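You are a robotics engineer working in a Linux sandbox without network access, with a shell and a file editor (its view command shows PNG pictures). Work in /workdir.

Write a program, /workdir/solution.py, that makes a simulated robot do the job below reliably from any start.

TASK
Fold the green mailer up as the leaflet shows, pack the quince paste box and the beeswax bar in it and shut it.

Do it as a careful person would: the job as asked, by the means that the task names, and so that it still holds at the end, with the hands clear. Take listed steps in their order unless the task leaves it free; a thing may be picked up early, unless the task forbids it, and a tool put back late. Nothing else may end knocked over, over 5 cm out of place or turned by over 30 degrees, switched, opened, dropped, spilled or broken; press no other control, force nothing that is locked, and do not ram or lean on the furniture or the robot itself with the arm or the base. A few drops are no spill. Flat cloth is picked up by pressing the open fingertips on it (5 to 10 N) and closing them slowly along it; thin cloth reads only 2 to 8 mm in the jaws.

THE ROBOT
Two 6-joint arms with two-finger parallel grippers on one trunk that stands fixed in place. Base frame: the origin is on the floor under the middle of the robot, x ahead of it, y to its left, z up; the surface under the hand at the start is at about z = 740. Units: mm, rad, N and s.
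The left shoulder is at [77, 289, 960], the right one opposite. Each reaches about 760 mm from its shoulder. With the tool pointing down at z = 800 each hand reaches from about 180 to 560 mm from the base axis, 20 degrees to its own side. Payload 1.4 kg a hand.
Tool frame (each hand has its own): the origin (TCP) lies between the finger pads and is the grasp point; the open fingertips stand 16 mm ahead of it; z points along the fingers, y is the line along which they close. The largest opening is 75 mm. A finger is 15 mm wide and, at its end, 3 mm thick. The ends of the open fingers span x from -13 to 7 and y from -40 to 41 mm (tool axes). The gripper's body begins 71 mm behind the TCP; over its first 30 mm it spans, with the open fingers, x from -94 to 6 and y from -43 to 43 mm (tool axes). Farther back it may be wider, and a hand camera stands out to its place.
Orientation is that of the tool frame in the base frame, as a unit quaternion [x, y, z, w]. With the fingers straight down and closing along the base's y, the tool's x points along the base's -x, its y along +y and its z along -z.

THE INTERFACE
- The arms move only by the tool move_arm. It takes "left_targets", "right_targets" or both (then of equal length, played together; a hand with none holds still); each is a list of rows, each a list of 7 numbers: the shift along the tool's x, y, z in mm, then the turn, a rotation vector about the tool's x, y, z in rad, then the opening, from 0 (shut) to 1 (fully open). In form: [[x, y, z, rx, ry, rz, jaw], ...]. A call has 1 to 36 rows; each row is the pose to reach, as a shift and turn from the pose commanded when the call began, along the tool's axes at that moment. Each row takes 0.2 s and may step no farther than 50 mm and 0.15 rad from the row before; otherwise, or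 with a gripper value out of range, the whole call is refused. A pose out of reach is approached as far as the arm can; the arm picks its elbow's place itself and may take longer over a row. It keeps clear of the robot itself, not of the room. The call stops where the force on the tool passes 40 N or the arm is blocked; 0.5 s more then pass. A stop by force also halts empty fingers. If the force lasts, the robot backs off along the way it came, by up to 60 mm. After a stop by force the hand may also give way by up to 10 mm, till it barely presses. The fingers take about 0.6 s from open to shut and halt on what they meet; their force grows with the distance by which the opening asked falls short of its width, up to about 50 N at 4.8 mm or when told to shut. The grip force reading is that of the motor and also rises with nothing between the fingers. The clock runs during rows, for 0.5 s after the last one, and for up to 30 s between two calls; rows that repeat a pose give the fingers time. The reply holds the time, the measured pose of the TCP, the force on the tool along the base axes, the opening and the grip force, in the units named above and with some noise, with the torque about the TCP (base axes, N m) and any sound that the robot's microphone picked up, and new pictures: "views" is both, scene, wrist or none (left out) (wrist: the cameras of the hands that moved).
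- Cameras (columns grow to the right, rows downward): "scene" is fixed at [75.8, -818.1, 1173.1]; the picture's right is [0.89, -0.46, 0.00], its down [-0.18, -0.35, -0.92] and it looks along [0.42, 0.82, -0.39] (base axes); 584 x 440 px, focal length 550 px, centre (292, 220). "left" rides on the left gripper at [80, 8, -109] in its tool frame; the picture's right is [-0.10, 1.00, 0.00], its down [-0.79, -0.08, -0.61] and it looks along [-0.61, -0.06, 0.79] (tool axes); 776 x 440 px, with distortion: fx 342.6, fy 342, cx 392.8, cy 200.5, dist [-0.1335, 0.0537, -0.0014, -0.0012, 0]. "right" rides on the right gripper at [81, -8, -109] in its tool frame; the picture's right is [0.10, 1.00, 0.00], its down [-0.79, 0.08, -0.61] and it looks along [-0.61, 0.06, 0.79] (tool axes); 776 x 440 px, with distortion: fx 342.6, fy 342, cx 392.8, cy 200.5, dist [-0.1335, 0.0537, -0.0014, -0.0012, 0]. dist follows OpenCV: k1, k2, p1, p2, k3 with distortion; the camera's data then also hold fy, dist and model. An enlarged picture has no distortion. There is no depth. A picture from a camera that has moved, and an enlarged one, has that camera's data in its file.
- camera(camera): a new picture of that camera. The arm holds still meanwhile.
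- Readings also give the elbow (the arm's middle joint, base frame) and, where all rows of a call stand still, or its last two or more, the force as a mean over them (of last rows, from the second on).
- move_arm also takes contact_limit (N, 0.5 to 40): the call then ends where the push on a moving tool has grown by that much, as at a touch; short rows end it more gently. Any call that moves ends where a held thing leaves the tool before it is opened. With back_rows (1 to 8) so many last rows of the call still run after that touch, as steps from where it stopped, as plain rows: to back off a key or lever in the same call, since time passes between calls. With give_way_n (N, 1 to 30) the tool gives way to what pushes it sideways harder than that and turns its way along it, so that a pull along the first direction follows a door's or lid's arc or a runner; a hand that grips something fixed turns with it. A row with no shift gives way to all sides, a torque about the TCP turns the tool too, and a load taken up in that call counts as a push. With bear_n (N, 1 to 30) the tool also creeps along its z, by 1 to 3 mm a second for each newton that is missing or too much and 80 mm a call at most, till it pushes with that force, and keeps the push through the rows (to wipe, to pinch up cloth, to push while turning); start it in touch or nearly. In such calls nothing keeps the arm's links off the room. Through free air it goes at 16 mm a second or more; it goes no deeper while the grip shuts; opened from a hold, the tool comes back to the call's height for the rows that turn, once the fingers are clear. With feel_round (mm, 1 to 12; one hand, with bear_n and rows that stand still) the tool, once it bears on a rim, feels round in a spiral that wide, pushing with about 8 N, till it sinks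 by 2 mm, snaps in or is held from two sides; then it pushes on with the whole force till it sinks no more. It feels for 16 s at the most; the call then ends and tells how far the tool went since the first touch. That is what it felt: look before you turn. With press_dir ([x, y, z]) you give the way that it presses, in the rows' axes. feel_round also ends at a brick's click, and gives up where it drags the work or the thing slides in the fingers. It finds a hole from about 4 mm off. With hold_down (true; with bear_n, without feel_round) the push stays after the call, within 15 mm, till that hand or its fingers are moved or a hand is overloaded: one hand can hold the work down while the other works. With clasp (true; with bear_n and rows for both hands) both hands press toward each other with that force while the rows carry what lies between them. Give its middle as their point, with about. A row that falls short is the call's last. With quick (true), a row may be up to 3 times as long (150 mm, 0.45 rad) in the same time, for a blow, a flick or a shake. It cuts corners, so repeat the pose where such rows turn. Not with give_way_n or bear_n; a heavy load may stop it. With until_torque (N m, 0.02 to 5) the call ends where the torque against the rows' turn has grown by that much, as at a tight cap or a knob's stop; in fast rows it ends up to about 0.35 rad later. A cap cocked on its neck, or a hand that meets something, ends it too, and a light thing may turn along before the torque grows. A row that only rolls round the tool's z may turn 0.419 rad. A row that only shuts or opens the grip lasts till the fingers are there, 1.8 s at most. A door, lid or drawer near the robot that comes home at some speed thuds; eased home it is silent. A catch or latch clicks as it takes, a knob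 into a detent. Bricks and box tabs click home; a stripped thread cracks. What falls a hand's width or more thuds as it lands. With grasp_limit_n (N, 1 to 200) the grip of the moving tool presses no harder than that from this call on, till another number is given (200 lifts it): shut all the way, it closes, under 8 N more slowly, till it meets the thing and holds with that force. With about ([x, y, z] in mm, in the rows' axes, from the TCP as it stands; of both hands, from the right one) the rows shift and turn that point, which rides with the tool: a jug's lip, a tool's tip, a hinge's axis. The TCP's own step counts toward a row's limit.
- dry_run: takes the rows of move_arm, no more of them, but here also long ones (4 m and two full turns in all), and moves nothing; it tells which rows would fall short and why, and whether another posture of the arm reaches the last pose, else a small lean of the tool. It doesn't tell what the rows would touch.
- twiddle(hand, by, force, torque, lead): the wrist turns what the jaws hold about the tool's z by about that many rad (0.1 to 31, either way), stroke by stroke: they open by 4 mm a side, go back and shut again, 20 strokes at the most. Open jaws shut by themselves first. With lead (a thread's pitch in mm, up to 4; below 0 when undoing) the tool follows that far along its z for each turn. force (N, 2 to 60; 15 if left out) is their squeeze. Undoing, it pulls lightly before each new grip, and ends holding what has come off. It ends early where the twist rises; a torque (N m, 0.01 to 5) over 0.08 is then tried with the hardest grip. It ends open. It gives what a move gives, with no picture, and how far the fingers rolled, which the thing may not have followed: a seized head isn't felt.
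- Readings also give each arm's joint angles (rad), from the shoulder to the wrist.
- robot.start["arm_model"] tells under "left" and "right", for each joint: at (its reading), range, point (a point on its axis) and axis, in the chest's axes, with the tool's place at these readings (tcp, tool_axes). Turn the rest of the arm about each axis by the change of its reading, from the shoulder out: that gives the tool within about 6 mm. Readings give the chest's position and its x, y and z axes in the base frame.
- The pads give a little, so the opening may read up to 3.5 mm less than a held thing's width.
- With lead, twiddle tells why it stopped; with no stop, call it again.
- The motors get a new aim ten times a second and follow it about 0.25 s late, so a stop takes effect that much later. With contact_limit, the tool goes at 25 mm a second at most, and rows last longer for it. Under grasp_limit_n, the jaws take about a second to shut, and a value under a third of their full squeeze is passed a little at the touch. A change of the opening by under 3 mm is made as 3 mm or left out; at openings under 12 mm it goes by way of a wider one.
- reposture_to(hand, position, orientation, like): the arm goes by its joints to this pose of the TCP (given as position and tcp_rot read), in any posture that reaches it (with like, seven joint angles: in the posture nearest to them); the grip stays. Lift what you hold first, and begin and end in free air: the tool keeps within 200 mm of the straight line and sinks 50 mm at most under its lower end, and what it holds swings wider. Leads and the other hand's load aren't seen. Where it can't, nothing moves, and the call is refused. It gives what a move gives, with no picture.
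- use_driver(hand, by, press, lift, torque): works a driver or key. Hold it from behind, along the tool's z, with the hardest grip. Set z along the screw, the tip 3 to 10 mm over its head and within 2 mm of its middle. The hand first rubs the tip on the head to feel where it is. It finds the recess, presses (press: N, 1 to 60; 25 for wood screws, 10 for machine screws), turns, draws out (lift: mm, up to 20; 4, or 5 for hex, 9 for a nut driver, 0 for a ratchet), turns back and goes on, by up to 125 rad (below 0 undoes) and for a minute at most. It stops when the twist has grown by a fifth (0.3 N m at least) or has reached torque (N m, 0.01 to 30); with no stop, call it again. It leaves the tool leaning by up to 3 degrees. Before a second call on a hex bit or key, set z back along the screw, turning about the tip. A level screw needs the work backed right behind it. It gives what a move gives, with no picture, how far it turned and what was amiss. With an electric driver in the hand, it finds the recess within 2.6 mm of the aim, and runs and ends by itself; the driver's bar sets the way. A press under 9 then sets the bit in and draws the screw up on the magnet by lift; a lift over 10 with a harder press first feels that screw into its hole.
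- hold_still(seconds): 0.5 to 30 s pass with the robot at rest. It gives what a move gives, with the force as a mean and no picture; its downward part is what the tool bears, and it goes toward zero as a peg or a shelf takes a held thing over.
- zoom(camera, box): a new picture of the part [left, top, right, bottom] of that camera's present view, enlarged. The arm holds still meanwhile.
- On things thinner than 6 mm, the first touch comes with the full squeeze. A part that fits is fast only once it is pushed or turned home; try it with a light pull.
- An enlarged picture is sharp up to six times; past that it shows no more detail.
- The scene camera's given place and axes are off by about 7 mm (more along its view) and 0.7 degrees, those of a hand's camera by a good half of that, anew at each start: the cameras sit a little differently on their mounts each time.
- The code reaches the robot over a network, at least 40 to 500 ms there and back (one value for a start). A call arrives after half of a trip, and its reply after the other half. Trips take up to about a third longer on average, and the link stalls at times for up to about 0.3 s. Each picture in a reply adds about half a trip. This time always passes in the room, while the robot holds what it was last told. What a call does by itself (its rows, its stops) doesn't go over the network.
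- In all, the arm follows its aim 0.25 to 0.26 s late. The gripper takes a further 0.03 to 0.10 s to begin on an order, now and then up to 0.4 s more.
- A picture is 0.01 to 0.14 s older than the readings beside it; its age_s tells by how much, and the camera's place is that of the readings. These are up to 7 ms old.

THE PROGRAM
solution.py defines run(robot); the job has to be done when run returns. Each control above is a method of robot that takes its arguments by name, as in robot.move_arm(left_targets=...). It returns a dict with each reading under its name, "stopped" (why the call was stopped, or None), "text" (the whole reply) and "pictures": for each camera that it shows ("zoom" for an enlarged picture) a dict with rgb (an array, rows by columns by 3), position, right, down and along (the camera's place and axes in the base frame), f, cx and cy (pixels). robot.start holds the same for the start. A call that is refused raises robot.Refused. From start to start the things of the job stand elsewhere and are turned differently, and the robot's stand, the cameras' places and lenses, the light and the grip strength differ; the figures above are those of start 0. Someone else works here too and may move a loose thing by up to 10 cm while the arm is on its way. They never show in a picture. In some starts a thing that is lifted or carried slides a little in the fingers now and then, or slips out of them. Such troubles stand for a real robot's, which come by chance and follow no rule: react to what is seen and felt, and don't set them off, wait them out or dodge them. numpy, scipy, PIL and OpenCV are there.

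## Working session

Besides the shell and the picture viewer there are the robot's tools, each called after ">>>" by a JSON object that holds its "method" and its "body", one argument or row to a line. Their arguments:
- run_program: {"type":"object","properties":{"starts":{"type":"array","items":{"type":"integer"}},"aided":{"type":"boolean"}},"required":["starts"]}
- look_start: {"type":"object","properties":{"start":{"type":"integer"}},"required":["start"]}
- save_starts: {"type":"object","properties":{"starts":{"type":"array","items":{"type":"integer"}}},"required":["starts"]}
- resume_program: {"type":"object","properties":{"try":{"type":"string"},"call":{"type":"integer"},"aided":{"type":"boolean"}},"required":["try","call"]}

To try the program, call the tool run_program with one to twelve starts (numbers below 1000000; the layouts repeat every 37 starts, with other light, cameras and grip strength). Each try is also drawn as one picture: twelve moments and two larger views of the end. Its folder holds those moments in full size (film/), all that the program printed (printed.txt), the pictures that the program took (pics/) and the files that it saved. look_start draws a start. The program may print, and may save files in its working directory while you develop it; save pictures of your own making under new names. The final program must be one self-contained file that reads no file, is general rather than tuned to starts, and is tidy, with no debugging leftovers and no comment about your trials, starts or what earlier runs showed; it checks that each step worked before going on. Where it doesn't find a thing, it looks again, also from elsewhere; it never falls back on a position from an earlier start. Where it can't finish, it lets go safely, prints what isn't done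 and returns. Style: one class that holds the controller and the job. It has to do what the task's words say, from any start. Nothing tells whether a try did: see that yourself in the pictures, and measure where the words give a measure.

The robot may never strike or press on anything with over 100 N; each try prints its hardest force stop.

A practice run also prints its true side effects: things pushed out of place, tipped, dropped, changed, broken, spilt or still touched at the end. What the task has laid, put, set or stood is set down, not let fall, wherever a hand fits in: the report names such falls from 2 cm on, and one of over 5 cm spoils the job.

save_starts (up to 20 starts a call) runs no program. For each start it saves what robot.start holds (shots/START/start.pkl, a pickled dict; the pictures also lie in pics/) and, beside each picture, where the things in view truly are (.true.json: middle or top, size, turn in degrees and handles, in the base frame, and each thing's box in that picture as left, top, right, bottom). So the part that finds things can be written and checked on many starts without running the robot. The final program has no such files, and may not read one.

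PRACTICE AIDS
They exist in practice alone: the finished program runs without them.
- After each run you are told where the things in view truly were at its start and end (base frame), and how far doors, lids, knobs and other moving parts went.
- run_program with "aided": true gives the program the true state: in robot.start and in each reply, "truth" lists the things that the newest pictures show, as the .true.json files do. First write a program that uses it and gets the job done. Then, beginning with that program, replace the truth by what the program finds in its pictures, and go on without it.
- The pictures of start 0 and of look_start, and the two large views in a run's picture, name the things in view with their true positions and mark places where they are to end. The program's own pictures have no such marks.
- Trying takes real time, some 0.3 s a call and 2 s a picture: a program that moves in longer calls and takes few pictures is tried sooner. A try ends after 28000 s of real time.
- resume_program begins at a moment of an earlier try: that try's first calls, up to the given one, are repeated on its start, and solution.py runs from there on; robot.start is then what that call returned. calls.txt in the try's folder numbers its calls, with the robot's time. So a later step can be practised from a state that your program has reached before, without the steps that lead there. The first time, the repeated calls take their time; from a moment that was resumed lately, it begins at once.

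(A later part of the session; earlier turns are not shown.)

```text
truly, at the start (base frame, mm): green mailer middle [444.0, 126.0, 741.0], turned -132.0 degrees; quince paste box middle [657.0, 319.0, 749.0], turned -84.0 degrees; green mailer inside top [447.0, 124.0, 743.0], turned -132.0 degrees; beeswax bar middle [538.0, -228.0, 749.0], turned -136.0 degrees; green mailer right inner wall middle [309.0, -25.0, 741.0], turned to 0.0 degrees (shut 90.0, open 0.0); green mailer front wall middle [376.0, 187.0, 741.0], turned to 0.0 degrees (shut 90.0, open 0.0); green mailer right wall top middle [333.0, 2.0, 741.0], turned to 0.0 degrees (shut 90.0, open 0.0); green mailer right outer wall middle [357.0, 28.0, 741.0], turned to -0.0 degrees (shut 90.0, open 0.0); green mailer right back ear middle [430.0, -24.0, 741.0], turned to 0.0 degrees (shut 90.0, open 0.0); green mailer right front ear middle [296.0, 96.0, 741.0], turned to -0.0 degrees (shut 90.0, open 0.0); green mailer left front ear middle [457.0, 277.0, 741.0], turned to -0.0 degrees (shut 90.0, open 0.0); green mailer right lid wing middle [506.0, -78.0, 741.0], turned to 0.0 degrees (shut 90.0, open 0.0); green mailer left outer wall middle [531.0, 224.0, 741.0], turned to -0.0 degrees (shut 90.0, open 0.0); green mailer left wall top middle [555.0, 251.0, 741.0], turned to 0.0 degrees (shut 90.0, open 0.0); green mailer back wall middle [512.0, 65.0, 741.0], turned to -0.0 degrees (shut 90.0, open 0.0); green mailer left inner wall middle [578.0, 277.0, 741.0], turned to 0.0 degrees (shut 90.0, open 0.0)
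truly, at the end (base frame, mm): green mailer middle [478.0, 63.0, 741.0], turned -102.0 degrees; quince paste box middle [494.0, 464.0, 749.0], turned 0.0 degrees; green mailer inside top [482.0, 62.0, 743.0], turned -102.0 degrees; beeswax bar middle [501.0, -448.0, 749.0], turned -179.0 degrees; green mailer right inner wall middle [436.0, -133.0, 754.0], turned to 8.3 degrees (shut 90.0, open 0.0); green mailer left front ear middle [466.0, 163.0, 773.0], turned to 89.5 degrees (shut 90.0, open 0.0); green mailer left wall top middle [497.0, 156.0, 806.0], turned to 91.1 degrees (shut 90.0, open 0.0); green mailer left outer wall middle [498.0, 160.0, 774.0], turned to 89.6 degrees (shut 90.0, open 0.0); green mailer left inner wall middle [497.0, 153.0, 774.0], turned to 88.3 degrees (shut 90.0, open 0.0); green mailer right wall top middle [443.0, -98.0, 755.0], turned to -22.5 degrees (shut 90.0, open 0.0); green mailer left lid wing middle [565.0, 158.0, 864.0], turned to 0.4 degrees (shut 90.0, open 0.0); green mailer left back ear middle [530.0, 149.0, 773.0], turned to 89.5 degrees (shut 90.0, open 0.0); green mailer front wall middle [420.0, 75.0, 774.0], turned to 90.1 degrees (shut 90.0, open 0.0); green mailer right outer wall middle [451.0, -64.0, 749.0], turned to 12.7 degrees (shut 90.0, open 0.0); green mailer right lid wing middle [519.0, -59.0, 864.0], turned to -1.4 degrees (shut 90.0, open 0.0); green mailer right front ear middle [426.0, -23.0, 773.0], turned to 89.3 degrees (shut 90.0, open 0.0)
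truly, parts that move: green mailer right inner wall turns from 90 (shut) to 0 (open) degrees: 0 at the start, -75.7 to 46.3 on the way, 8.3 at the end; green mailer front wall turns from 90 (shut) to 0 (open) degrees: 0 at the start, 0 to 148.8 on the way, 90.1 at the end; green mailer right wall top turns from 90 (shut) to 0 (open) degrees: 0 at the start, -140 to 19 on the way, -22.5 at the end; green mailer right outer wall turns from 90 (shut) to 0 (open) degrees: -0 at the start, -0.1 to 90.4 on the way, 12.7 at the end; green mailer right back ear turns from 90 (shut) to 0 (open) degrees: 0 at the start, -28.9 to 157.8 on the way, 88.7 at the end; green mailer right front ear turns from 90 (shut) to 0 (open) degrees: -0 at the start, -29.7 to 158.7 on the way, 89.3 at the end; green mailer left front ear turns from 90 (shut) to 0 (open) degrees: -0 at the start, -29.7 to 156 on the way, 89.5 at the end; green mailer right lid wing turns from 90 (shut) to 0 (open) degrees: 0 at the start, -3.3 to 1.2 on the way, -1.4 at the end

start 9: the program ran to its end; ended at 875 s after 613 calls; force stops 3, the hardest at 40 N; side effects: none; picture: runs/074_start9/film.png
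truly, at the start (base frame, mm): green mailer middle [497.0, -8.0, 741.0], turned 131.0 degrees; quince paste box middle [462.0, 294.0, 749.0], turned -64.0 degrees; green mailer inside top [494.0, -10.0, 743.0], turned 131.0 degrees; beeswax bar middle [449.0, -372.0, 749.0], turned 138.0 degrees; green mailer tuck flap middle [294.0, -182.0, 741.0], turned to -0.0 degrees (shut 90.0, open 0.0); green mailer lid middle [359.0, -126.0, 741.0], turned to -0.0 degrees (shut 90.0, open 0.0); green mailer right lid wing middle [286.0, -42.0, 741.0], turned to 0.0 degrees (shut 90.0, open 0.0); green mailer right inner wall middle [365.0, 146.0, 741.0], turned to 0.0 degrees (shut 90.0, open 0.0); green mailer right wall top middle [388.0, 119.0, 741.0], turned to 0.0 degrees (shut 90.0, open 0.0); green mailer right back ear middle [349.0, 26.0, 741.0], turned to 0.0 degrees (shut 90.0, open 0.0); green mailer right outer wall middle [412.0, 92.0, 741.0], turned to -0.0 degrees (shut 90.0, open 0.0); green mailer back wall middle [427.0, -67.0, 741.0], turned to -0.0 degrees (shut 90.0, open 0.0); green mailer left lid wing middle [431.0, -211.0, 741.0], turned to 0.0 degrees (shut 90.0, open 0.0); green mailer right front ear middle [486.0, 143.0, 741.0], turned to -0.0 degrees (shut 90.0, open 0.0); green mailer left back ear middle [507.0, -159.0, 741.0], turned to 0.0 degrees (shut 90.0, open 0.0); green mailer front wall middle [566.0, 52.0, 741.0], turned to 0.0 degrees (shut 90.0, open 0.0)
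truly, at the end (base frame, mm): green mailer middle [416.0, -3.0, 741.0], turned -89.0 degrees; green mailer right wall top middle [418.0, -98.0, 806.0], turned to 93.4 degrees (shut 90.0, open 0.0); green mailer right outer wall middle [418.0, -102.0, 774.0], turned to 89.6 degrees (shut 90.0, open 0.0); green mailer left wall top middle [415.0, 92.0, 806.0], turned to 92.8 degrees (shut 90.0, open 0.0); green mailer right inner wall middle [417.0, -95.0, 774.0], turned to 86.0 degrees (shut 90.0, open 0.0); green mailer right lid wing middle [419.0, -88.0, 780.0], turned to 95.1 degrees (shut 90.0, open 0.0); green mailer left outer wall middle [415.0, 95.0, 774.0], turned to 89.6 degrees (shut 90.0, open 0.0); green mailer left inner wall middle [415.0, 88.0, 774.0], turned to 86.6 degrees (shut 90.0, open 0.0); green mailer left lid wing middle [416.0, 82.0, 780.0], turned to 94.1 degrees (shut 90.0, open 0.0); green mailer lid middle [417.0, -3.0, 804.0], turned to 91.5 degrees (shut 90.0, open 0.0); green mailer front wall middle [357.0, -4.0, 774.0], turned to 89.4 degrees (shut 90.0, open 0.0); green mailer tuck flap middle [360.0, -4.0, 773.0], turned to 88.1 degrees (shut 90.0, open 0.0); green mailer back wall middle [475.0, -2.0, 774.0], turned to 90.8 degrees (shut 90.0, open 0.0)
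truly, parts that move: green mailer tuck flap turns from 90 (shut) to 0 (open) degrees: -0 at the start, -0.7 to 109 on the way, 88.1 at the end; green mailer lid turns from 90 (shut) to 0 (open) degrees: -0 at the start, -29.4 to 91.5 on the way, 91.5 at the end; green mailer right lid wing turns from 90 (shut) to 0 (open) degrees: 0 at the start, -1.5 to 172 on the way, 95.1 at the end; green mailer right inner wall turns from 90 (shut) to 0 (open) degrees: 0 at the start, 0 to 111.5 on the way, 86 at the end; green mailer right wall top turns from 90 (shut) to 0 (open) degrees: 0 at the start, -0.1 to 99.3 on the way, 93.4 at the end; green mailer right back ear turns from 90 (shut) to 0 (open) degrees: 0 at the start, -29.9 to 156 on the way, 89.5 at the end; green mailer right outer wall turns from 90 (shut) to 0 (open) degrees: -0 at the start, -2.2 to 90.5 on the way, 89.6 at the end; green mailer back wall turns from 90 (shut) to 0 (open) degrees: -0 at the start, -0 to 148.6 on the way, 90.8 at the end

start 12: the program ran to its end; ended at 1075 s after 595 calls; force stops 0; side effects: none; picture: runs/074_start12/film.png
truly, at the start (base frame, mm): green mailer middle [436.0, 91.0, 741.0], turned -81.0 degrees; quince paste box middle [579.0, 464.0, 749.0], turned 54.0 degrees; green mailer inside top [440.0, 92.0, 743.0], turned -81.0 degrees; beeswax bar middle [519.0, -208.0, 749.0], turned -176.0 degrees; green mailer left inner wall middle [404.0, 291.0, 741.0], turned to 0.0 degrees (shut 90.0, open 0.0); green mailer left wall top middle [410.0, 256.0, 741.0], turned to 0.0 degrees (shut 90.0, open 0.0); green mailer right inner wall middle [468.0, -108.0, 741.0], turned to 0.0 degrees (shut 90.0, open 0.0); green mailer left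 outer wall middle [416.0, 220.0, 741.0], turned to -0.0 degrees (shut 90.0, open 0.0); green mailer left front ear middle [328.0, 197.0, 741.0], turned to -0.0 degrees (shut 90.0, open 0.0)
truly, at the end (base frame, mm): green mailer middle [415.0, -13.0, 741.0], turned -90.0 degrees; green mailer right wall top middle [415.0, -108.0, 806.0], turned to 93.2 degrees (shut 90.0, open 0.0); green mailer right outer wall middle [415.0, -111.0, 774.0], turned to 89.6 degrees (shut 90.0, open 0.0); green mailer left wall top middle [416.0, 83.0, 806.0], turned to 92.0 degrees (shut 90.0, open 0.0); green mailer right inner wall middle [415.0, -104.0, 774.0], turned to 86.2 degrees (shut 90.0, open 0.0); green mailer right lid wing middle [416.0, -97.0, 780.0], turned to 96.8 degrees (shut 90.0, open 0.0); green mailer left outer wall middle [416.0, 86.0, 774.0], turned to 89.6 degrees (shut 90.0, open 0.0); green mailer left inner wall middle [416.0, 79.0, 774.0], turned to 87.4 degrees (shut 90.0, open 0.0); green mailer left lid wing middle [417.0, 72.0, 780.0], turned to 96.0 degrees (shut 90.0, open 0.0); green mailer front wall middle [356.0, -12.0, 774.0], turned to 89.4 degrees (shut 90.0, open 0.0); green mailer lid middle [416.0, -13.0, 804.0], turned to 91.5 degrees (shut 90.0, open 0.0); green mailer tuck flap middle [359.0, -12.0, 773.0], turned to 88.1 degrees (shut 90.0, open 0.0); green mailer back wall middle [474.0, -13.0, 774.0], turned to 90.8 degrees (shut 90.0, open 0.0)
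truly, parts that move: green mailer left inner wall turns from 90 (shut) to 0 (open) degrees: 0 at the start, -0.1 to 111.6 on the way, 87.4 at the end; green mailer left wall top turns from 90 (shut) to 0 (open) degrees: 0 at the start, -1.4 to 99 on the way, 92 at the end; green mailer right inner wall turns from 90 (shut) to 0 (open) degrees: 0 at the start, 0 to 112.3 on the way, 86.2 at the end; green mailer left outer wall turns from 90 (shut) to 0 (open) degrees: -0 at the start, -0 to 90.5 on the way, 89.6 at the end; green mailer left front ear turns from 90 (shut) to 0 (open) degrees: -0 at the start, -33.8 to 157.2 on the way, 89.5 at the end; green mailer front wall turns from 90 (shut) to 0 (open) degrees: 0 at the start, 0 to 149.7 on the way, 89.4 at the end; green mailer right front ear turns from 90 (shut) to 0 (open) degrees: -0 at the start, -33.8 to 159.7 on the way, 89.5 at the end; green mailer right wall top turns from 90 (shut) to 0 (open) degrees: 0 at the start, 0 to 99.3 on the way, 93.2 at the end

start 14: the program ran to its end; ended at 904 s after 601 calls; force stops 0; side effects: none; picture: runs/074_start14/film.png
truly, at the start (base frame, mm): green mailer middle [435.0, -82.0, 741.0], turned -52.0 degrees; quince paste box middle [517.0, 210.0, 749.0], turned 74.0 degrees; green mailer inside top [438.0, -79.0, 743.0], turned -52.0 degrees; beeswax bar middle [383.0, -374.0, 749.0], turned 174.0 degrees; green mailer front wall middle [363.0, -138.0, 741.0], turned to 0.0 degrees (shut 90.0, open 0.0); green mailer right front ear middle [439.0, -233.0, 741.0], turned to -0.0 degrees (shut 90.0, open 0.0); green mailer left front ear middle [290.0, -42.0, 741.0], turned to -0.0 degrees (shut 90.0, open 0.0); green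 mailer right outer wall middle [516.0, -185.0, 741.0], turned to -0.0 degrees (shut 90.0, open 0.0); green mailer right wall top middle [538.0, -214.0, 741.0], turned to 0.0 degrees (shut 90.0, open 0.0); green mailer left outer wall middle [355.0, 22.0, 741.0], turned to -0.0 degrees (shut 90.0, open 0.0); green mailer right inner wall middle [559.0, -241.0, 741.0], turned to 0.0 degrees (shut 90.0, open 0.0); green mailer back wall middle [508.0, -26.0, 741.0], turned to -0.0 degrees (shut 90.0, open 0.0); green mailer left wall top middle [333.0, 50.0, 741.0], turned to 0.0 degrees (shut 90.0, open 0.0); green mailer right back ear middle [581.0, -122.0, 741.0], turned to 0.0 degrees (shut 90.0, open 0.0); green mailer left inner wall middle [311.0, 78.0, 741.0], turned to 0.0 degrees (shut 90.0, open 0.0); green mailer left back ear middle [432.0, 69.0, 741.0], turned to 0.0 degrees (shut 90.0, open 0.0)
truly, at the end (base frame, mm): green mailer middle [427.0, 4.0, 741.0], turned -90.0 degrees; green mailer left wall top middle [427.0, 99.0, 806.0], turned to 92.7 degrees (shut 90.0, open 0.0); green mailer right wall top middle [428.0, -91.0, 806.0], turned to 93.4 degrees (shut 90.0, open 0.0); green mailer left outer wall middle [427.0, 102.0, 774.0], turned to 89.6 degrees (shut 90.0, open 0.0); green mailer right outer wall middle [428.0, -95.0, 774.0], turned to 89.6 degrees (shut 90.0, open 0.0); green mailer left inner wall middle [427.0, 95.0, 774.0], turned to 86.6 degrees (shut 90.0, open 0.0); green mailer left lid wing middle [428.0, 89.0, 780.0], turned to 94.8 degrees (shut 90.0, open 0.0); green mailer right inner wall middle [428.0, -88.0, 774.0], turned to 86.0 degrees (shut 90.0, open 0.0); green mailer right lid wing middle [429.0, -81.0,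 780.0], turned to 95.7 degrees (shut 90.0, open 0.0); green mailer front wall middle [368.0, 4.0, 774.0], turned to 89.4 degrees (shut 90.0, open 0.0); green mailer tuck flap middle [371.0, 4.0, 773.0], turned to 88.1 degrees (shut 90.0, open 0.0); green mailer lid middle [428.0, 4.0, 804.0], turned to 91.5 degrees (shut 90.0, open 0.0); green mailer back wall middle [486.0, 4.0, 774.0], turned to 90.8 degrees (shut 90.0, open 0.0)
truly, parts that move: green mailer front wall turns from 90 (shut) to 0 (open) degrees: 0 at the start, 0 to 148.4 on the way, 89.4 at the end; green mailer right front ear turns from 90 (shut) to 0 (open) degrees: -0 at the start, -27.9 to 157.8 on the way, 89.5 at the end; green mailer left front ear turns from 90 (shut) to 0 (open) degrees: -0 at the start, -27.9 to 155.9 on the way, 89.5 at the end; green mailer right outer wall turns from 90 (shut) to 0 (open) degrees: -0 at the start, -0 to 90.5 on the way, 89.6 at the end; green mailer right wall top turns from 90 (shut) to 0 (open) degrees: 0 at the start, -0.6 to 99.3 on the way, 93.4 at the end; green mailer left outer wall turns from 90 (shut) to 0 (open) degrees: -0 at the start, -0 to 90.4 on the way, 89.6 at the end; green mailer right inner wall turns from 90 (shut) to 0 (open) degrees: 0 at the start, -0.1 to 111.8 on the way, 86 at the end; green mailer back wall turns from 90 (shut) to 0 (open) degrees: -0 at the start, -0 to 151.9 on the way, 90.8 at the end

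start 15: the program ran to its end; ended at 949 s after 601 calls; force stops 2, the hardest at 40 N; side effects: none; picture: runs/074_start15/film.png
truly, at the start (base frame, mm): green mailer middle [312.0, -63.0, 741.0], turned -84.0 degrees; quince paste box middle [329.0, 341.0, 749.0], turned 90.0 degrees; green mailer inside top [316.0, -63.0, 743.0], turned -84.0 degrees; beeswax bar middle [508.0, -264.0, 749.0], turned 160.0 degrees; green mailer left wall top middle [295.0, 103.0, 741.0], turned to 0.0 degrees (shut 90.0, open 0.0); green mailer left outer wall middle [299.0, 67.0, 741.0], turned to -0.0 degrees (shut 90.0, open 0.0); green mailer left inner wall middle [292.0, 138.0, 741.0], turned to 0.0 degrees (shut 90.0, open 0.0); green mailer left back ear middle [390.0, 66.0, 741.0], turned to 0.0 degrees (shut 90.0, open 0.0); green mailer left front ear middle [210.0, 48.0, 741.0], turned to -0.0 degrees (shut 90.0, open 0.0); green mailer left lid wing middle [482.0, 66.0, 741.0], turned to 0.0 degrees (shut 90.0, open 0.0); green mailer back wall middle [403.0, -54.0, 741.0], turned to -0.0 degrees (shut 90.0, open 0.0); green mailer front wall middle [221.0, -73.0, 741.0], turned to 0.0 degrees (shut 90.0, open 0.0); green mailer lid middle [493.0, -45.0, 741.0], turned to -0.0 degrees (shut 90.0, open 0.0); green mailer right inner wall middle [333.0, -264.0, 741.0], turned to 0.0 degrees (shut 90.0, open 0.0); green mailer right back ear middle [414.0, -175.0, 741.0], turned to 0.0 degrees (shut 90.0, open 0.0); green mailer right wall top middle [329.0, -229.0, 741.0], turned to 0.0 degrees (shut 90.0, open 0.0)
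truly, at the end (base frame, mm): green mailer middle [401.0, 7.0, 741.0], turned -91.0 degrees; green mailer left wall top middle [402.0, 102.0, 806.0], turned to 92.0 degrees (shut 90.0, open 0.0); green mailer left outer wall middle [402.0, 106.0, 774.0], turned to 89.6 degrees (shut 90.0, open 0.0); green mailer left inner wall middle [402.0, 98.0, 774.0], turned to 87.4 degrees (shut 90.0, open 0.0); green mailer right wall top middle [400.0, -88.0, 806.0], turned to 93.2 degrees (shut 90.0, open 0.0); green mailer left lid wing middle [403.0, 92.0, 780.0], turned to 95.5 degrees (shut 90.0, open 0.0); green mailer right outer wall middle [399.0, -91.0, 774.0], turned to 89.6 degrees (shut 90.0, open 0.0); green mailer right inner wall middle [400.0, -84.0, 774.0], turned to 86.2 degrees (shut 90.0, open 0.0); green mailer right lid wing middle [401.0, -78.0, 780.0], turned to 95.4 degrees (shut 90.0, open 0.0); green mailer lid middle [401.0, 7.0, 804.0], turned to 91.5 degrees (shut 90.0, open 0.0); green mailer front wall middle [341.0, 8.0, 774.0], turned to 89.4 degrees (shut 90.0, open 0.0); green mailer tuck flap middle [345.0, 8.0, 773.0], turned to 88.1 degrees (shut 90.0, open 0.0); green mailer back wall middle [459.0, 6.0, 774.0], turned to 90.8 degrees (shut 90.0, open 0.0)
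truly, parts that move: green mailer left wall top turns from 90 (shut) to 0 (open) degrees: 0 at the start, 0 to 98.8 on the way, 92 at the end; green mailer left outer wall turns from 90 (shut) to 0 (open) degrees: -0 at the start, -0 to 90.5 on the way, 89.6 at the end; green mailer left inner wall turns from 90 (shut) to 0 (open) degrees: 0 at the start, 0 to 111.4 on the way, 87.4 at the end; green mailer left back ear turns from 90 (shut) to 0 (open) degrees: 0 at the start, -26.4 to 152.9 on the way, 89.5 at the end; green mailer left front ear turns from 90 (shut) to 0 (open) degrees: -0 at the start, -39.6 to 156 on the way, 89.5 at the end; green mailer left lid wing turns from 90 (shut) to 0 (open) degrees: 0 at the start, -1.5 to 172 on the way, 95.5 at the end; green mailer back wall turns from 90 (shut) to 0 (open) degrees: -0 at the start, -0.1 to 147.1 on the way, 90.8 at the end; green mailer front wall turns from 90 (shut) to 0 (open) degrees: 0 at the start, 0 to 151.1 on the way, 89.4 at the end

start 16: the program ran to its end; ended at 173 s after 116 calls; force stops 0; side effects: none; picture: runs/074_start16/film.png
truly, at the start (base frame, mm): green mailer middle [513.0, -86.0, 741.0], turned 139.0 degrees; quince paste box middle [369.0, 291.0, 749.0], turned 55.0 degrees; green mailer inside top [511.0, -89.0, 743.0], turned 139.0 degrees; beeswax bar middle [591.0, -377.0, 749.0], turned 52.0 degrees; green mailer right inner wall middle [360.0, 47.0, 741.0], turned to 0.0 degrees (shut 90.0, open 0.0); green mailer right wall top middle [387.0, 24.0, 741.0], turned to 0.0 degrees (shut 90.0, open 0.0); green mailer right lid wing middle [310.0, -150.0, 741.0], turned to 0.0 degrees (shut 90.0, open 0.0); green mailer right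 outer wall middle [414.0, 0.0, 741.0], turned to -0.0 degrees (shut 90.0, open 0.0); green mailer right back ear middle [363.0, -74.0, 741.0], turned to 0.0 degrees (shut 90.0, open 0.0); green mailer right front ear middle [481.0, 62.0, 741.0], turned to -0.0 degrees (shut 90.0, open 0.0); green mailer lid middle [395.0, -223.0, 741.0], turned to -0.0 degrees (shut 90.0, open 0.0); green mailer tuck flap middle [338.0, -288.0, 741.0], turned to -0.0 degrees (shut 90.0, open 0.0); green mailer back wall middle [453.0, -155.0, 741.0], turned to -0.0 degrees (shut 90.0, open 0.0); green mailer left lid wing middle [478.0, -296.0, 741.0], turned to 0.0 degrees (shut 90.0, open 0.0); green mailer front wall middle [573.0, -16.0, 741.0], turned to 0.0 degrees (shut 90.0, open 0.0); green mailer left back ear middle [546.0, -233.0, 741.0], turned to 0.0 degrees (shut 90.0, open 0.0)
truly, at the end (base frame, mm): green mailer middle [513.0, -86.0, 741.0], turned 139.0 degrees; quince paste box middle [474.0, 455.0, 749.0], turned 1.0 degrees; green mailer inside top [511.0, -89.0, 743.0], turned 139.0 degrees; beeswax bar middle [486.0, -459.0, 749.0], turned 1.0 degrees; green mailer tuck flap middle [338.0, -288.0, 741.0], turned to -0.0 degrees (shut 90.0, open 0.0); green mailer lid middle [395.0, -223.0, 741.0], turned to -0.0 degrees (shut 90.0, open 0.0); green mailer left lid wing middle [478.0, -296.0, 741.0], turned to 0.0 degrees (shut 90.0, open 0.0); green mailer right lid wing middle [310.0, -150.0, 741.0], turned to 0.0 degrees (shut 90.0, open 0.0); green mailer back wall middle [453.0, -155.0, 741.0], turned to -0.0 degrees (shut 90.0, open 0.0); green mailer left back ear middle [546.0, -233.0, 741.0], turned to 0.0 degrees (shut 90.0, open 0.0); green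 mailer right back ear middle [363.0, -74.0, 741.0], turned to 0.0 degrees (shut 90.0, open 0.0); green mailer right inner wall middle [360.0, 47.0, 741.0], turned to 0.0 degrees (shut 90.0, open 0.0); green mailer right front ear middle [481.0, 62.0, 741.0], turned to -0.0 degrees (shut 90.0, open 0.0); green mailer right wall top middle [387.0, 24.0, 741.0], turned to 0.0 degrees (shut 90.0, open 0.0); green mailer left outer wall middle [612.0, -171.0, 741.0], turned to -0.0 degrees (shut 90.0, open 0.0); green mailer left wall top middle [640.0, -195.0, 741.0], turned to 0.0 degrees (shut 90.0, open 0.0)
truly, parts that move: green mailer right inner wall turns from 90 (shut) to 0 (open) degrees: 0 at the start, 0 to 0 on the way, 0 at the end; green mailer right wall top turns from 90 (shut) to 0 (open) degrees: 0 at the start, 0 to 0 on the way, 0 at the end; green mailer right lid wing turns from 90 (shut) to 0 (open) degrees: 0 at the start, 0 to 0 on the way, 0 at the end; green mailer right outer wall turns from 90 (shut) to 0 (open) degrees: -0 at the start, -0 to -0 on the way, -0 at the end; green mailer right back ear turns from 90 (shut) to 0 (open) degrees: 0 at the start, 0 to 0 on the way, 0 at the end; green mailer right front ear turns from 90 (shut) to 0 (open) degrees: -0 at the start, -0 to -0 on the way, -0 at the end; green mailer lid turns from 90 (shut) to 0 (open) degrees: -0 at the start, -0 to -0 on the way, -0 at the end; green mailer tuck flap turns from 90 (shut) to 0 (open) degrees: -0 at the start, -0 to -0 on the way, -0 at the end

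start 17: the program ran to its end; ended at 1182 s after 854 calls; force stops 3, the hardest at 42 N; side effects: none; picture: runs/074_start17/film.png
truly, at the start (base frame, mm): green mailer middle [386.0, 92.0, 741.0], turned -62.0 degrees; quince paste box middle [417.0, 376.0, 749.0], turned 7.0 degrees; green mailer inside top [389.0, 94.0, 743.0], turned -62.0 degrees; beeswax bar middle [510.0, -211.0, 749.0], turned -64.0 degrees; green mailer left wall top middle [309.0, 240.0, 741.0], turned to 0.0 degrees (shut 90.0, open 0.0); green mailer left inner wall middle [292.0, 271.0, 741.0], turned to 0.0 degrees (shut 90.0, open 0.0); green mailer left outer wall middle [325.0, 208.0, 741.0], turned to -0.0 degrees (shut 90.0, open 0.0); green mailer left back ear middle [410.0, 241.0, 741.0], turned to 0.0 degrees (shut 90.0, open 0.0); green mailer left lid wing middle [496.0, 275.0, 741.0], turned to 0.0 degrees (shut 90.0, open 0.0); green mailer left front ear middle [250.0, 158.0, 741.0], turned to -0.0 degrees (shut 90.0, open 0.0); green mailer back wall middle [467.0, 134.0, 741.0], turned to -0.0 degrees (shut 90.0, open 0.0); green mailer lid middle [547.0, 176.0, 741.0], turned to -0.0 degrees (shut 90.0, open 0.0); green mailer front wall middle [305.0, 50.0, 741.0], turned to 0.0 degrees (shut 90.0, open 0.0); green mailer tuck flap middle [623.0, 216.0, 741.0], turned to -0.0 degrees (shut 90.0, open 0.0); green mailer right back ear middle [522.0, 26.0, 741.0], turned to 0.0 degrees (shut 90.0, open 0.0); green mailer right outer wall middle [446.0, -24.0, 741.0], turned to -0.0 degrees (shut 90.0, open 0.0)
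truly, at the end (base frame, mm): green mailer middle [422.0, 1.0, 741.0], turned -90.0 degrees; quince paste box middle [421.0, 21.0, 752.0], turned -2.0 degrees; green mailer inside top [426.0, 1.0, 743.0], turned -90.0 degrees; beeswax bar middle [422.0, -44.0, 752.0], turned 0.0 degrees; green mailer right inner wall middle [423.0, -143.0, 818.0], turned to 69.2 degrees (shut 90.0, open 0.0); green mailer right wall top middle [423.0, -150.0, 785.0], turned to -1.7 degrees (shut 90.0, open 0.0); green mailer left wall top middle [422.0, 97.0, 806.0], turned to 94.4 degrees (shut 90.0, open 0.0); green mailer left lid wing middle [456.0, 94.0, 863.0], turned to 76.7 degrees (shut 90.0, open 0.0); green mailer right outer wall middle [423.0, -122.0, 762.0], turned to 39.8 degrees (shut 90.0, open 0.0); green mailer right lid wing middle [480.0, -109.0, 864.0], turned to -0.0 degrees (shut 90.0, open 0.0); green mailer left outer wall middle [422.0, 100.0, 774.0], turned to 89.6 degrees (shut 90.0, open 0.0); green mailer right front ear middle [390.0, -94.0, 773.0], turned to 89.4 degrees (shut 90.0, open 0.0); green mailer left inner wall middle [422.0, 93.0, 774.0], turned to 84.9 degrees (shut 90.0, open 0.0); green mailer left back ear middle [455.0, 97.0, 773.0], turned to 89.5 degrees (shut 90.0, open 0.0); green mailer right back ear middle [456.0, -95.0, 773.0], turned to 86.1 degrees (shut 90.0, open 0.0); green mailer tuck flap middle [453.0, 2.0, 939.0], turned to 49.7 degrees (shut 90.0, open 0.0)
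truly, parts that move: green mailer left wall top turns from 90 (shut) to 0 (open) degrees: 0 at the start, -0.1 to 99.2 on the way, 94.4 at the end; green mailer left inner wall turns from 90 (shut) to 0 (open) degrees: 0 at the start, -0.1 to 113.1 on the way, 84.9 at the end; green mailer left outer wall turns from 90 (shut) to 0 (open) degrees: -0 at the start, -0 to 90.5 on the way, 89.6 at the end; green mailer left back ear turns from 90 (shut) to 0 (open) degrees: 0 at the start, -29.9 to 158.6 on the way, 89.5 at the end; green mailer left lid wing turns from 90 (shut) to 0 (open) degrees: 0 at the start, -1.5 to 172 on the way, 76.7 at the end; green mailer left front ear turns from 90 (shut) to 0 (open) degrees: -0 at the start, -28.8 to 155.6 on the way, 89.5 at the end; green mailer back wall turns from 90 (shut) to 0 (open) degrees: -0 at the start, -0 to 148.6 on the way, 89.1 at the end; green mailer lid turns from 90 (shut) to 0 (open) degrees: -0 at the start, -27.2 to 66.7 on the way, 4 at the end

start 18: the program ran to its end; ended at 971 s after 611 calls; force stops 2, the hardest at 40 N; side effects: none; picture: runs/074_start18/film.png
truly, at the start (base frame, mm): green mailer middle [422.0, -140.0, 741.0], turned -56.0 degrees; quince paste box middle [440.0, 288.0, 749.0], turned 166.0 degrees; green mailer inside top [425.0, -138.0, 743.0], turned -56.0 degrees; beeswax bar middle [545.0, -458.0, 749.0], turned 174.0 degrees; green mailer right front ear middle [414.0, -291.0, 741.0], turned to -0.0 degrees (shut 90.0, open 0.0); green mailer front wall middle [346.0, -191.0, 741.0], turned to 0.0 degrees (shut 90.0, open 0.0)
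truly, at the end (base frame, mm): green mailer middle [420.0, 4.0, 741.0], turned -92.0 degrees; green mailer right wall top middle [416.0, -91.0, 806.0], turned to 93.3 degrees (shut 90.0, open 0.0); green mailer right outer wall middle [416.0, -95.0, 774.0], turned to 89.6 degrees (shut 90.0, open 0.0); green mailer left wall top middle [424.0, 99.0, 806.0], turned to 93.8 degrees (shut 90.0, open 0.0); green mailer right inner wall middle [416.0, -87.0, 774.0], turned to 86.1 degrees (shut 90.0, open 0.0); green mailer right lid wing middle [418.0, -81.0, 780.0], turned to 96.1 degrees (shut 90.0, open 0.0); green mailer left outer wall middle [425.0, 102.0, 774.0], turned to 89.6 degrees (shut 90.0, open 0.0); green mailer left inner wall middle [424.0, 95.0, 774.0], turned to 85.5 degrees (shut 90.0, open 0.0); green mailer left lid wing middle [425.0, 89.0, 780.0], turned to 95.1 degrees (shut 90.0, open 0.0); green mailer lid middle [421.0, 4.0, 804.0], turned to 91.5 degrees (shut 90.0, open 0.0); green mailer front wall middle [361.0, 6.0, 774.0], turned to 89.4 degrees (shut 90.0, open 0.0); green mailer tuck flap middle [364.0, 6.0, 773.0], turned to 88.1 degrees (shut 90.0, open 0.0); green mailer back wall middle [479.0, 1.0, 774.0], turned to 90.8 degrees (shut 90.0, open 0.0)
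truly, parts that move: green mailer right front ear turns from 90 (shut) to 0 (open) degrees: -0 at the start, -31.8 to 153.9 on the way, 89.5 at the end; green mailer front wall turns from 90 (shut) to 0 (open) degrees: 0 at the start, 0 to 149.2 on the way, 89.4 at the end; green mailer left front ear turns from 90 (shut) to 0 (open) degrees: -0 at the start, -31.8 to 157.8 on the way, 89.5 at the end; green mailer left inner wall turns from 90 (shut) to 0 (open) degrees: 0 at the start, -0.1 to 111 on the way, 85.5 at the end; green mailer left outer wall turns from 90 (shut) to 0 (open) degrees: -0 at the start, -0.1 to 90.5 on the way, 89.6 at the end; green mailer left wall top turns from 90 (shut) to 0 (open) degrees: 0 at the start, -0.4 to 99.3 on the way, 93.8 at the end; green mailer left back ear turns from 90 (shut) to 0 (open) degrees: 0 at the start, -33.1 to 155.6 on the way, 89.5 at the end; green mailer back wall turns from 90 (shut) to 0 (open) degrees: -0 at the start, -0 to 149.3 on the way, 90.8 at the end

start 19: the program ran to its end; ended at 997 s after 671 calls; force stops 3, the hardest at 40 N; side effects: none; picture: runs/074_start19/film.png
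truly, at the start (base frame, mm): green mailer middle [299.0, -20.0, 741.0], turned -65.0 degrees; quince paste box middle [366.0, 311.0, 749.0], turned 95.0 degrees; green mailer inside top [303.0, -18.0, 743.0], turned -65.0 degrees; beeswax bar middle [454.0, -371.0, 749.0], turned 31.0 degrees; green mailer right outer wall middle [353.0, -139.0, 741.0], turned to -0.0 degrees (shut 90.0, open 0.0); green mailer right wall top middle [368.0, -172.0, 741.0], turned to 0.0 degrees (shut 90.0, open 0.0); green mailer right inner wall middle [383.0, -204.0, 741.0], turned to 0.0 degrees (shut 90.0, open 0.0); green mailer right back ear middle [431.0, -93.0, 741.0], turned to 0.0 degrees (shut 90.0, open 0.0); green mailer right front ear middle [267.0, -168.0, 741.0], turned to -0.0 degrees (shut 90.0, open 0.0); green mailer left back ear middle [331.0, 128.0, 741.0], turned to 0.0 degrees (shut 90.0, open 0.0); green mailer left outer wall middle [245.0, 99.0, 741.0], turned to -0.0 degrees (shut 90.0, open 0.0); green mailer left wall top middle [230.0, 132.0, 741.0], turned to 0.0 degrees (shut 90.0, open 0.0); green mailer back wall middle [382.0, 18.0, 741.0], turned to -0.0 degrees (shut 90.0, open 0.0); green mailer front wall middle [216.0, -58.0, 741.0], turned to 0.0 degrees (shut 90.0, open 0.0); green mailer left inner wall middle [215.0, 164.0, 741.0], turned to 0.0 degrees (shut 90.0, open 0.0); green mailer right lid wing middle [511.0, -46.0, 741.0], turned to 0.0 degrees (shut 90.0, open 0.0)
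truly, at the end (base frame, mm): green mailer middle [396.0, 4.0, 741.0], turned -88.0 degrees; green mailer left wall top middle [392.0, 99.0, 806.0], turned to 93.1 degrees (shut 90.0, open 0.0); green mailer right wall top middle [400.0, -91.0, 806.0], turned to 92.2 degrees (shut 90.0, open 0.0); green mailer left outer wall middle [392.0, 102.0, 774.0], turned to 89.6 degrees (shut 90.0, open 0.0); green mailer left inner wall middle [392.0, 95.0, 774.0], turned to 86.3 degrees (shut 90.0, open 0.0); green mailer left lid wing middle [393.0, 89.0, 780.0], turned to 94.9 degrees (shut 90.0, open 0.0); green mailer right outer wall middle [400.0, -95.0, 774.0], turned to 89.6 degrees (shut 90.0, open 0.0); green mailer right inner wall middle [399.0, -88.0, 774.0], turned to 87.1 degrees (shut 90.0, open 0.0); green mailer right lid wing middle [400.0, -81.0, 780.0], turned to 95.5 degrees (shut 90.0, open 0.0); green mailer lid middle [396.0, 4.0, 804.0], turned to 91.5 degrees (shut 90.0, open 0.0); green mailer front wall middle [337.0, 1.0, 774.0], turned to 89.4 degrees (shut 90.0, open 0.0); green mailer tuck flap middle [340.0, 1.0, 773.0], turned to 88.1 degrees (shut 90.0, open 0.0); green mailer back wall middle [454.0, 6.0, 774.0], turned to 90.8 degrees (shut 90.0, open 0.0)
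truly, parts that move: green mailer right outer wall turns from 90 (shut) to 0 (open) degrees: -0 at the start, -0 to 90.5 on the way, 89.6 at the end; green mailer right wall top turns from 90 (shut) to 0 (open) degrees: 0 at the start, -0.1 to 99.1 on the way, 92.2 at the end; green mailer right inner wall turns from 90 (shut) to 0 (open) degrees: 0 at the start, -0.1 to 107.6 on the way, 87.1 at the end; green mailer right back ear turns from 90 (shut) to 0 (open) degrees: 0 at the start, -40.2 to 158.2 on the way, 89.5 at the end; green mailer right front ear turns from 90 (shut) to 0 (open) degrees: -0 at the start, -56.5 to 156.1 on the way, 89.5 at the end; green mailer left back ear turns from 90 (shut) to 0 (open) degrees: 0 at the start, -40.2 to 152.7 on the way, 89.5 at the end; green mailer left outer wall turns from 90 (shut) to 0 (open) degrees: -0 at the start, -0 to 90.5 on the way, 89.6 at the end; green mailer left wall top turns from 90 (shut) to 0 (open) degrees: 0 at the start, -0.7 to 98.6 on the way, 93.1 at the end
```

```bash
cd /workdir; cat dev/sh.sh dev/lg.sh; cut -c1-260 runs/074_start16/log.txt | tail -40
```

```text
#!/bin/bash
# sh.sh run: very short log: marks on one line, and only unusual lines
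awk '/^====/{m=$0; sub(/^==== /,"",m); sub(/ (left right|right left)/,"",m); sub(/ +call /,"@",m); sub(/ t [0-9.]+ [0-9:]+$/,"",m); printf "%s; ", m; next}
/!!|BAD|Stopped|folded,|calib|contains|took|#[0-9]+ (traced|end|tuck_in)/{ if ($0 ~ /click, click/) {printf "CLICK; "; next}; if ($0 ~ /calib/) $0=substr($0,1,20); printf "\n%s\n", substr($0,1,190)}' /workdir/runs/$1/log.txt | grep -v '^$' | sed -E 's/, approached as far as the arm can//; s/the force on the tool passed its limit at/FORCE/; s/\(the readings are from.*//; s/ tilt 0//; s/, /,/g'
#!/bin/bash
# lg.sh run [from-regex] [to-regex]: short log (A=1 keeps the trace lines)
f=/workdir/runs/$1/log.txt
awk -v a="${2:-.}" -v b="${3:-^NEVER}" '$0~a{f=1} f&&$0~b&&n>0{exit} f{print;n++}' $f | { [ -n "$A" ] && cat || grep -v '^    at'; } | sed -E 's/, approached as far as the arm can//; s/the force on the tool passed its limit at/FORCE/; s/\(the readings are from.*//; s/ tilt 0//; s/ t ([0-9]+)\.[0-9] [0-9:]+$/ t\1/; s/, /,/g' | cut -c1-${W:-170}
  drag r [-44, 261, 17] lag [0, 1, -2] F [1, 0, 1] open 0.0
  !! 82 122.3 ["left hand out of reach, approached as far as the arm can: row 1 (row 1: the arm can't take that pose from this posture; short by 5.0 mm and 0.105 rad)"]
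  drag l [30, 1, 17] lag [0, 0, 0] F [4, 0, 1] open 0.0
  drag r [-47, 258, 15] lag [0, 0, 0] F [3, 1, 0] open 0.0
  !! 83 123.3 ["left hand out of reach, approached as far as the arm can: row 2 (row 2: the arm can't take that pose from this posture; short by 17.0 mm and 0.0 rad)"]
  !! travel spread_out 1 {'left': (2, 7), 'right': (3, 3)}
  look06 l+r [0.89] [522, -88, 139] err [0, 0, 0]  | 
==== drag  call 87 t 127.6 02:37:48
  !! travel drag 1 {'left': (4, 16), 'right': (3, 1)}
  !! 89 133.1 ["left hand out of reach, approached as far as the arm can: row 1 (row 1: the arm can't take that pose from this posture; short by 4.0 mm and 0.035 rad)"]
  drag l [27, -1, 16] lag [10, 2, -2] F [2, 0, 1] open 0.0
  drag r [-43, 260, 18] lag [1, 1, -2] F [0, 0, 1] open 0.0
  !! 91 135.7 ["left hand out of reach, approached as far as the arm can: row 1 (row 1: the arm can't take that pose from this posture; short by 4.0 mm and 0.087 rad)"]
  drag l [27, -1, 18] lag [0, 0, 0] F [2, 0, 2] open 0.0
  drag r [-48, 257, 15] lag [0, 0, 0] F [1, 1, 2] open 0.0
  !! 92 136.8 ["left hand out of reach, approached as far as the arm can: row 2 (row 2: the arm can't take that pose from this posture; short by 17.0 mm and 0.0 rad)"]
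  !! travel spread_out 1 {'left': (2, 7), 'right': (2, 1)}
  look07 l+r [0.92] [522, -88, 139] err [1, -1, 0]  | 
==== drag  call 96 t 140.9 02:38:02
  !! travel drag 1 {'left': (3, 16), 'right': (3, 1)}
  !! 98 146.3 ["left hand out of reach, approached as far as the arm can: row 1 (row 1: the arm can't take that pose from this posture; short by 5.0 mm and 0.052 rad)"]
  drag l [28, 1, 17] lag [4, 4, -2] F [5, 0, 2] open 0.0
  drag r [-44, 261, 18] lag [0, 0, -2] F [0, 0, 2] open 0.0
  !! 100 149.0 ["left hand out of reach, approached as far as the arm can: row 1 (row 1: the arm can't take that pose from this posture; short by 5.0 mm and 0.105 rad)"]
  drag l [28, 1, 17] lag [0, 0, 0] F [3, 0, 0] open 0.0
  drag r [-48, 257, 15] lag [0, 0, 0] F [3, 3, 1] open 0.0
  !! 101 150.0 ["left hand out of reach, approached as far as the arm can: row 2 (row 2: the arm can't take that pose from this posture; short by 18.0 mm and 0.0 rad)"]
  !! travel spread_out 1 {'left': (5, 8), 'right': (2, 3)}
  look08 l+r [0.89] [521, -88, 139] err [0, 0, 0]  | 
==== drag  call 105 t 154.1 02:38:17
  !! travel drag 1 {'left': (5, 16), 'right': (4, 1)}
  !! 107 159.8 ["left hand out of reach, approached as far as the arm can: row 1 (row 1: the arm can't take that pose from this posture; short by 4.0 mm and 0.035 rad)"]
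  drag l [30, 1, 17] lag [4, 2, -2] F [-1, 0, 0] open 0.0
  drag r [-43, 261, 17] lag [0, 0, -2] F [1, 1, 1] open 0.0
  !! 109 162.4 ["left hand out of reach, approached as far as the arm can: row 1 (row 1: the arm can't take that pose from this posture; short by 5.0 mm and 0.105 rad)"]
  drag l [30, 1, 18] lag [0, 0, 0] F [3, 0, 1] open 0.0
  drag r [-46, 257, 14] lag [0, 0, 0] F [2, 2, 1] open 0.0
  !! 110 163.4 ["left hand out of reach, approached as far as the arm can: row 2 (row 2: the arm can't take that pose from this posture; short by 17.0 mm and 0.0 rad)"]
Stopped, as the flat mailer cannot be slid into reach. Not done: clear a place for the mailer, fold the front wall, fold the back wall, turn the mailer, fold the ears, fold the side walls, pack the goods, crease the tuck flap, fold the wings, shut the lid.
  #116 end off [0, 0, 0] tilt 0 
```

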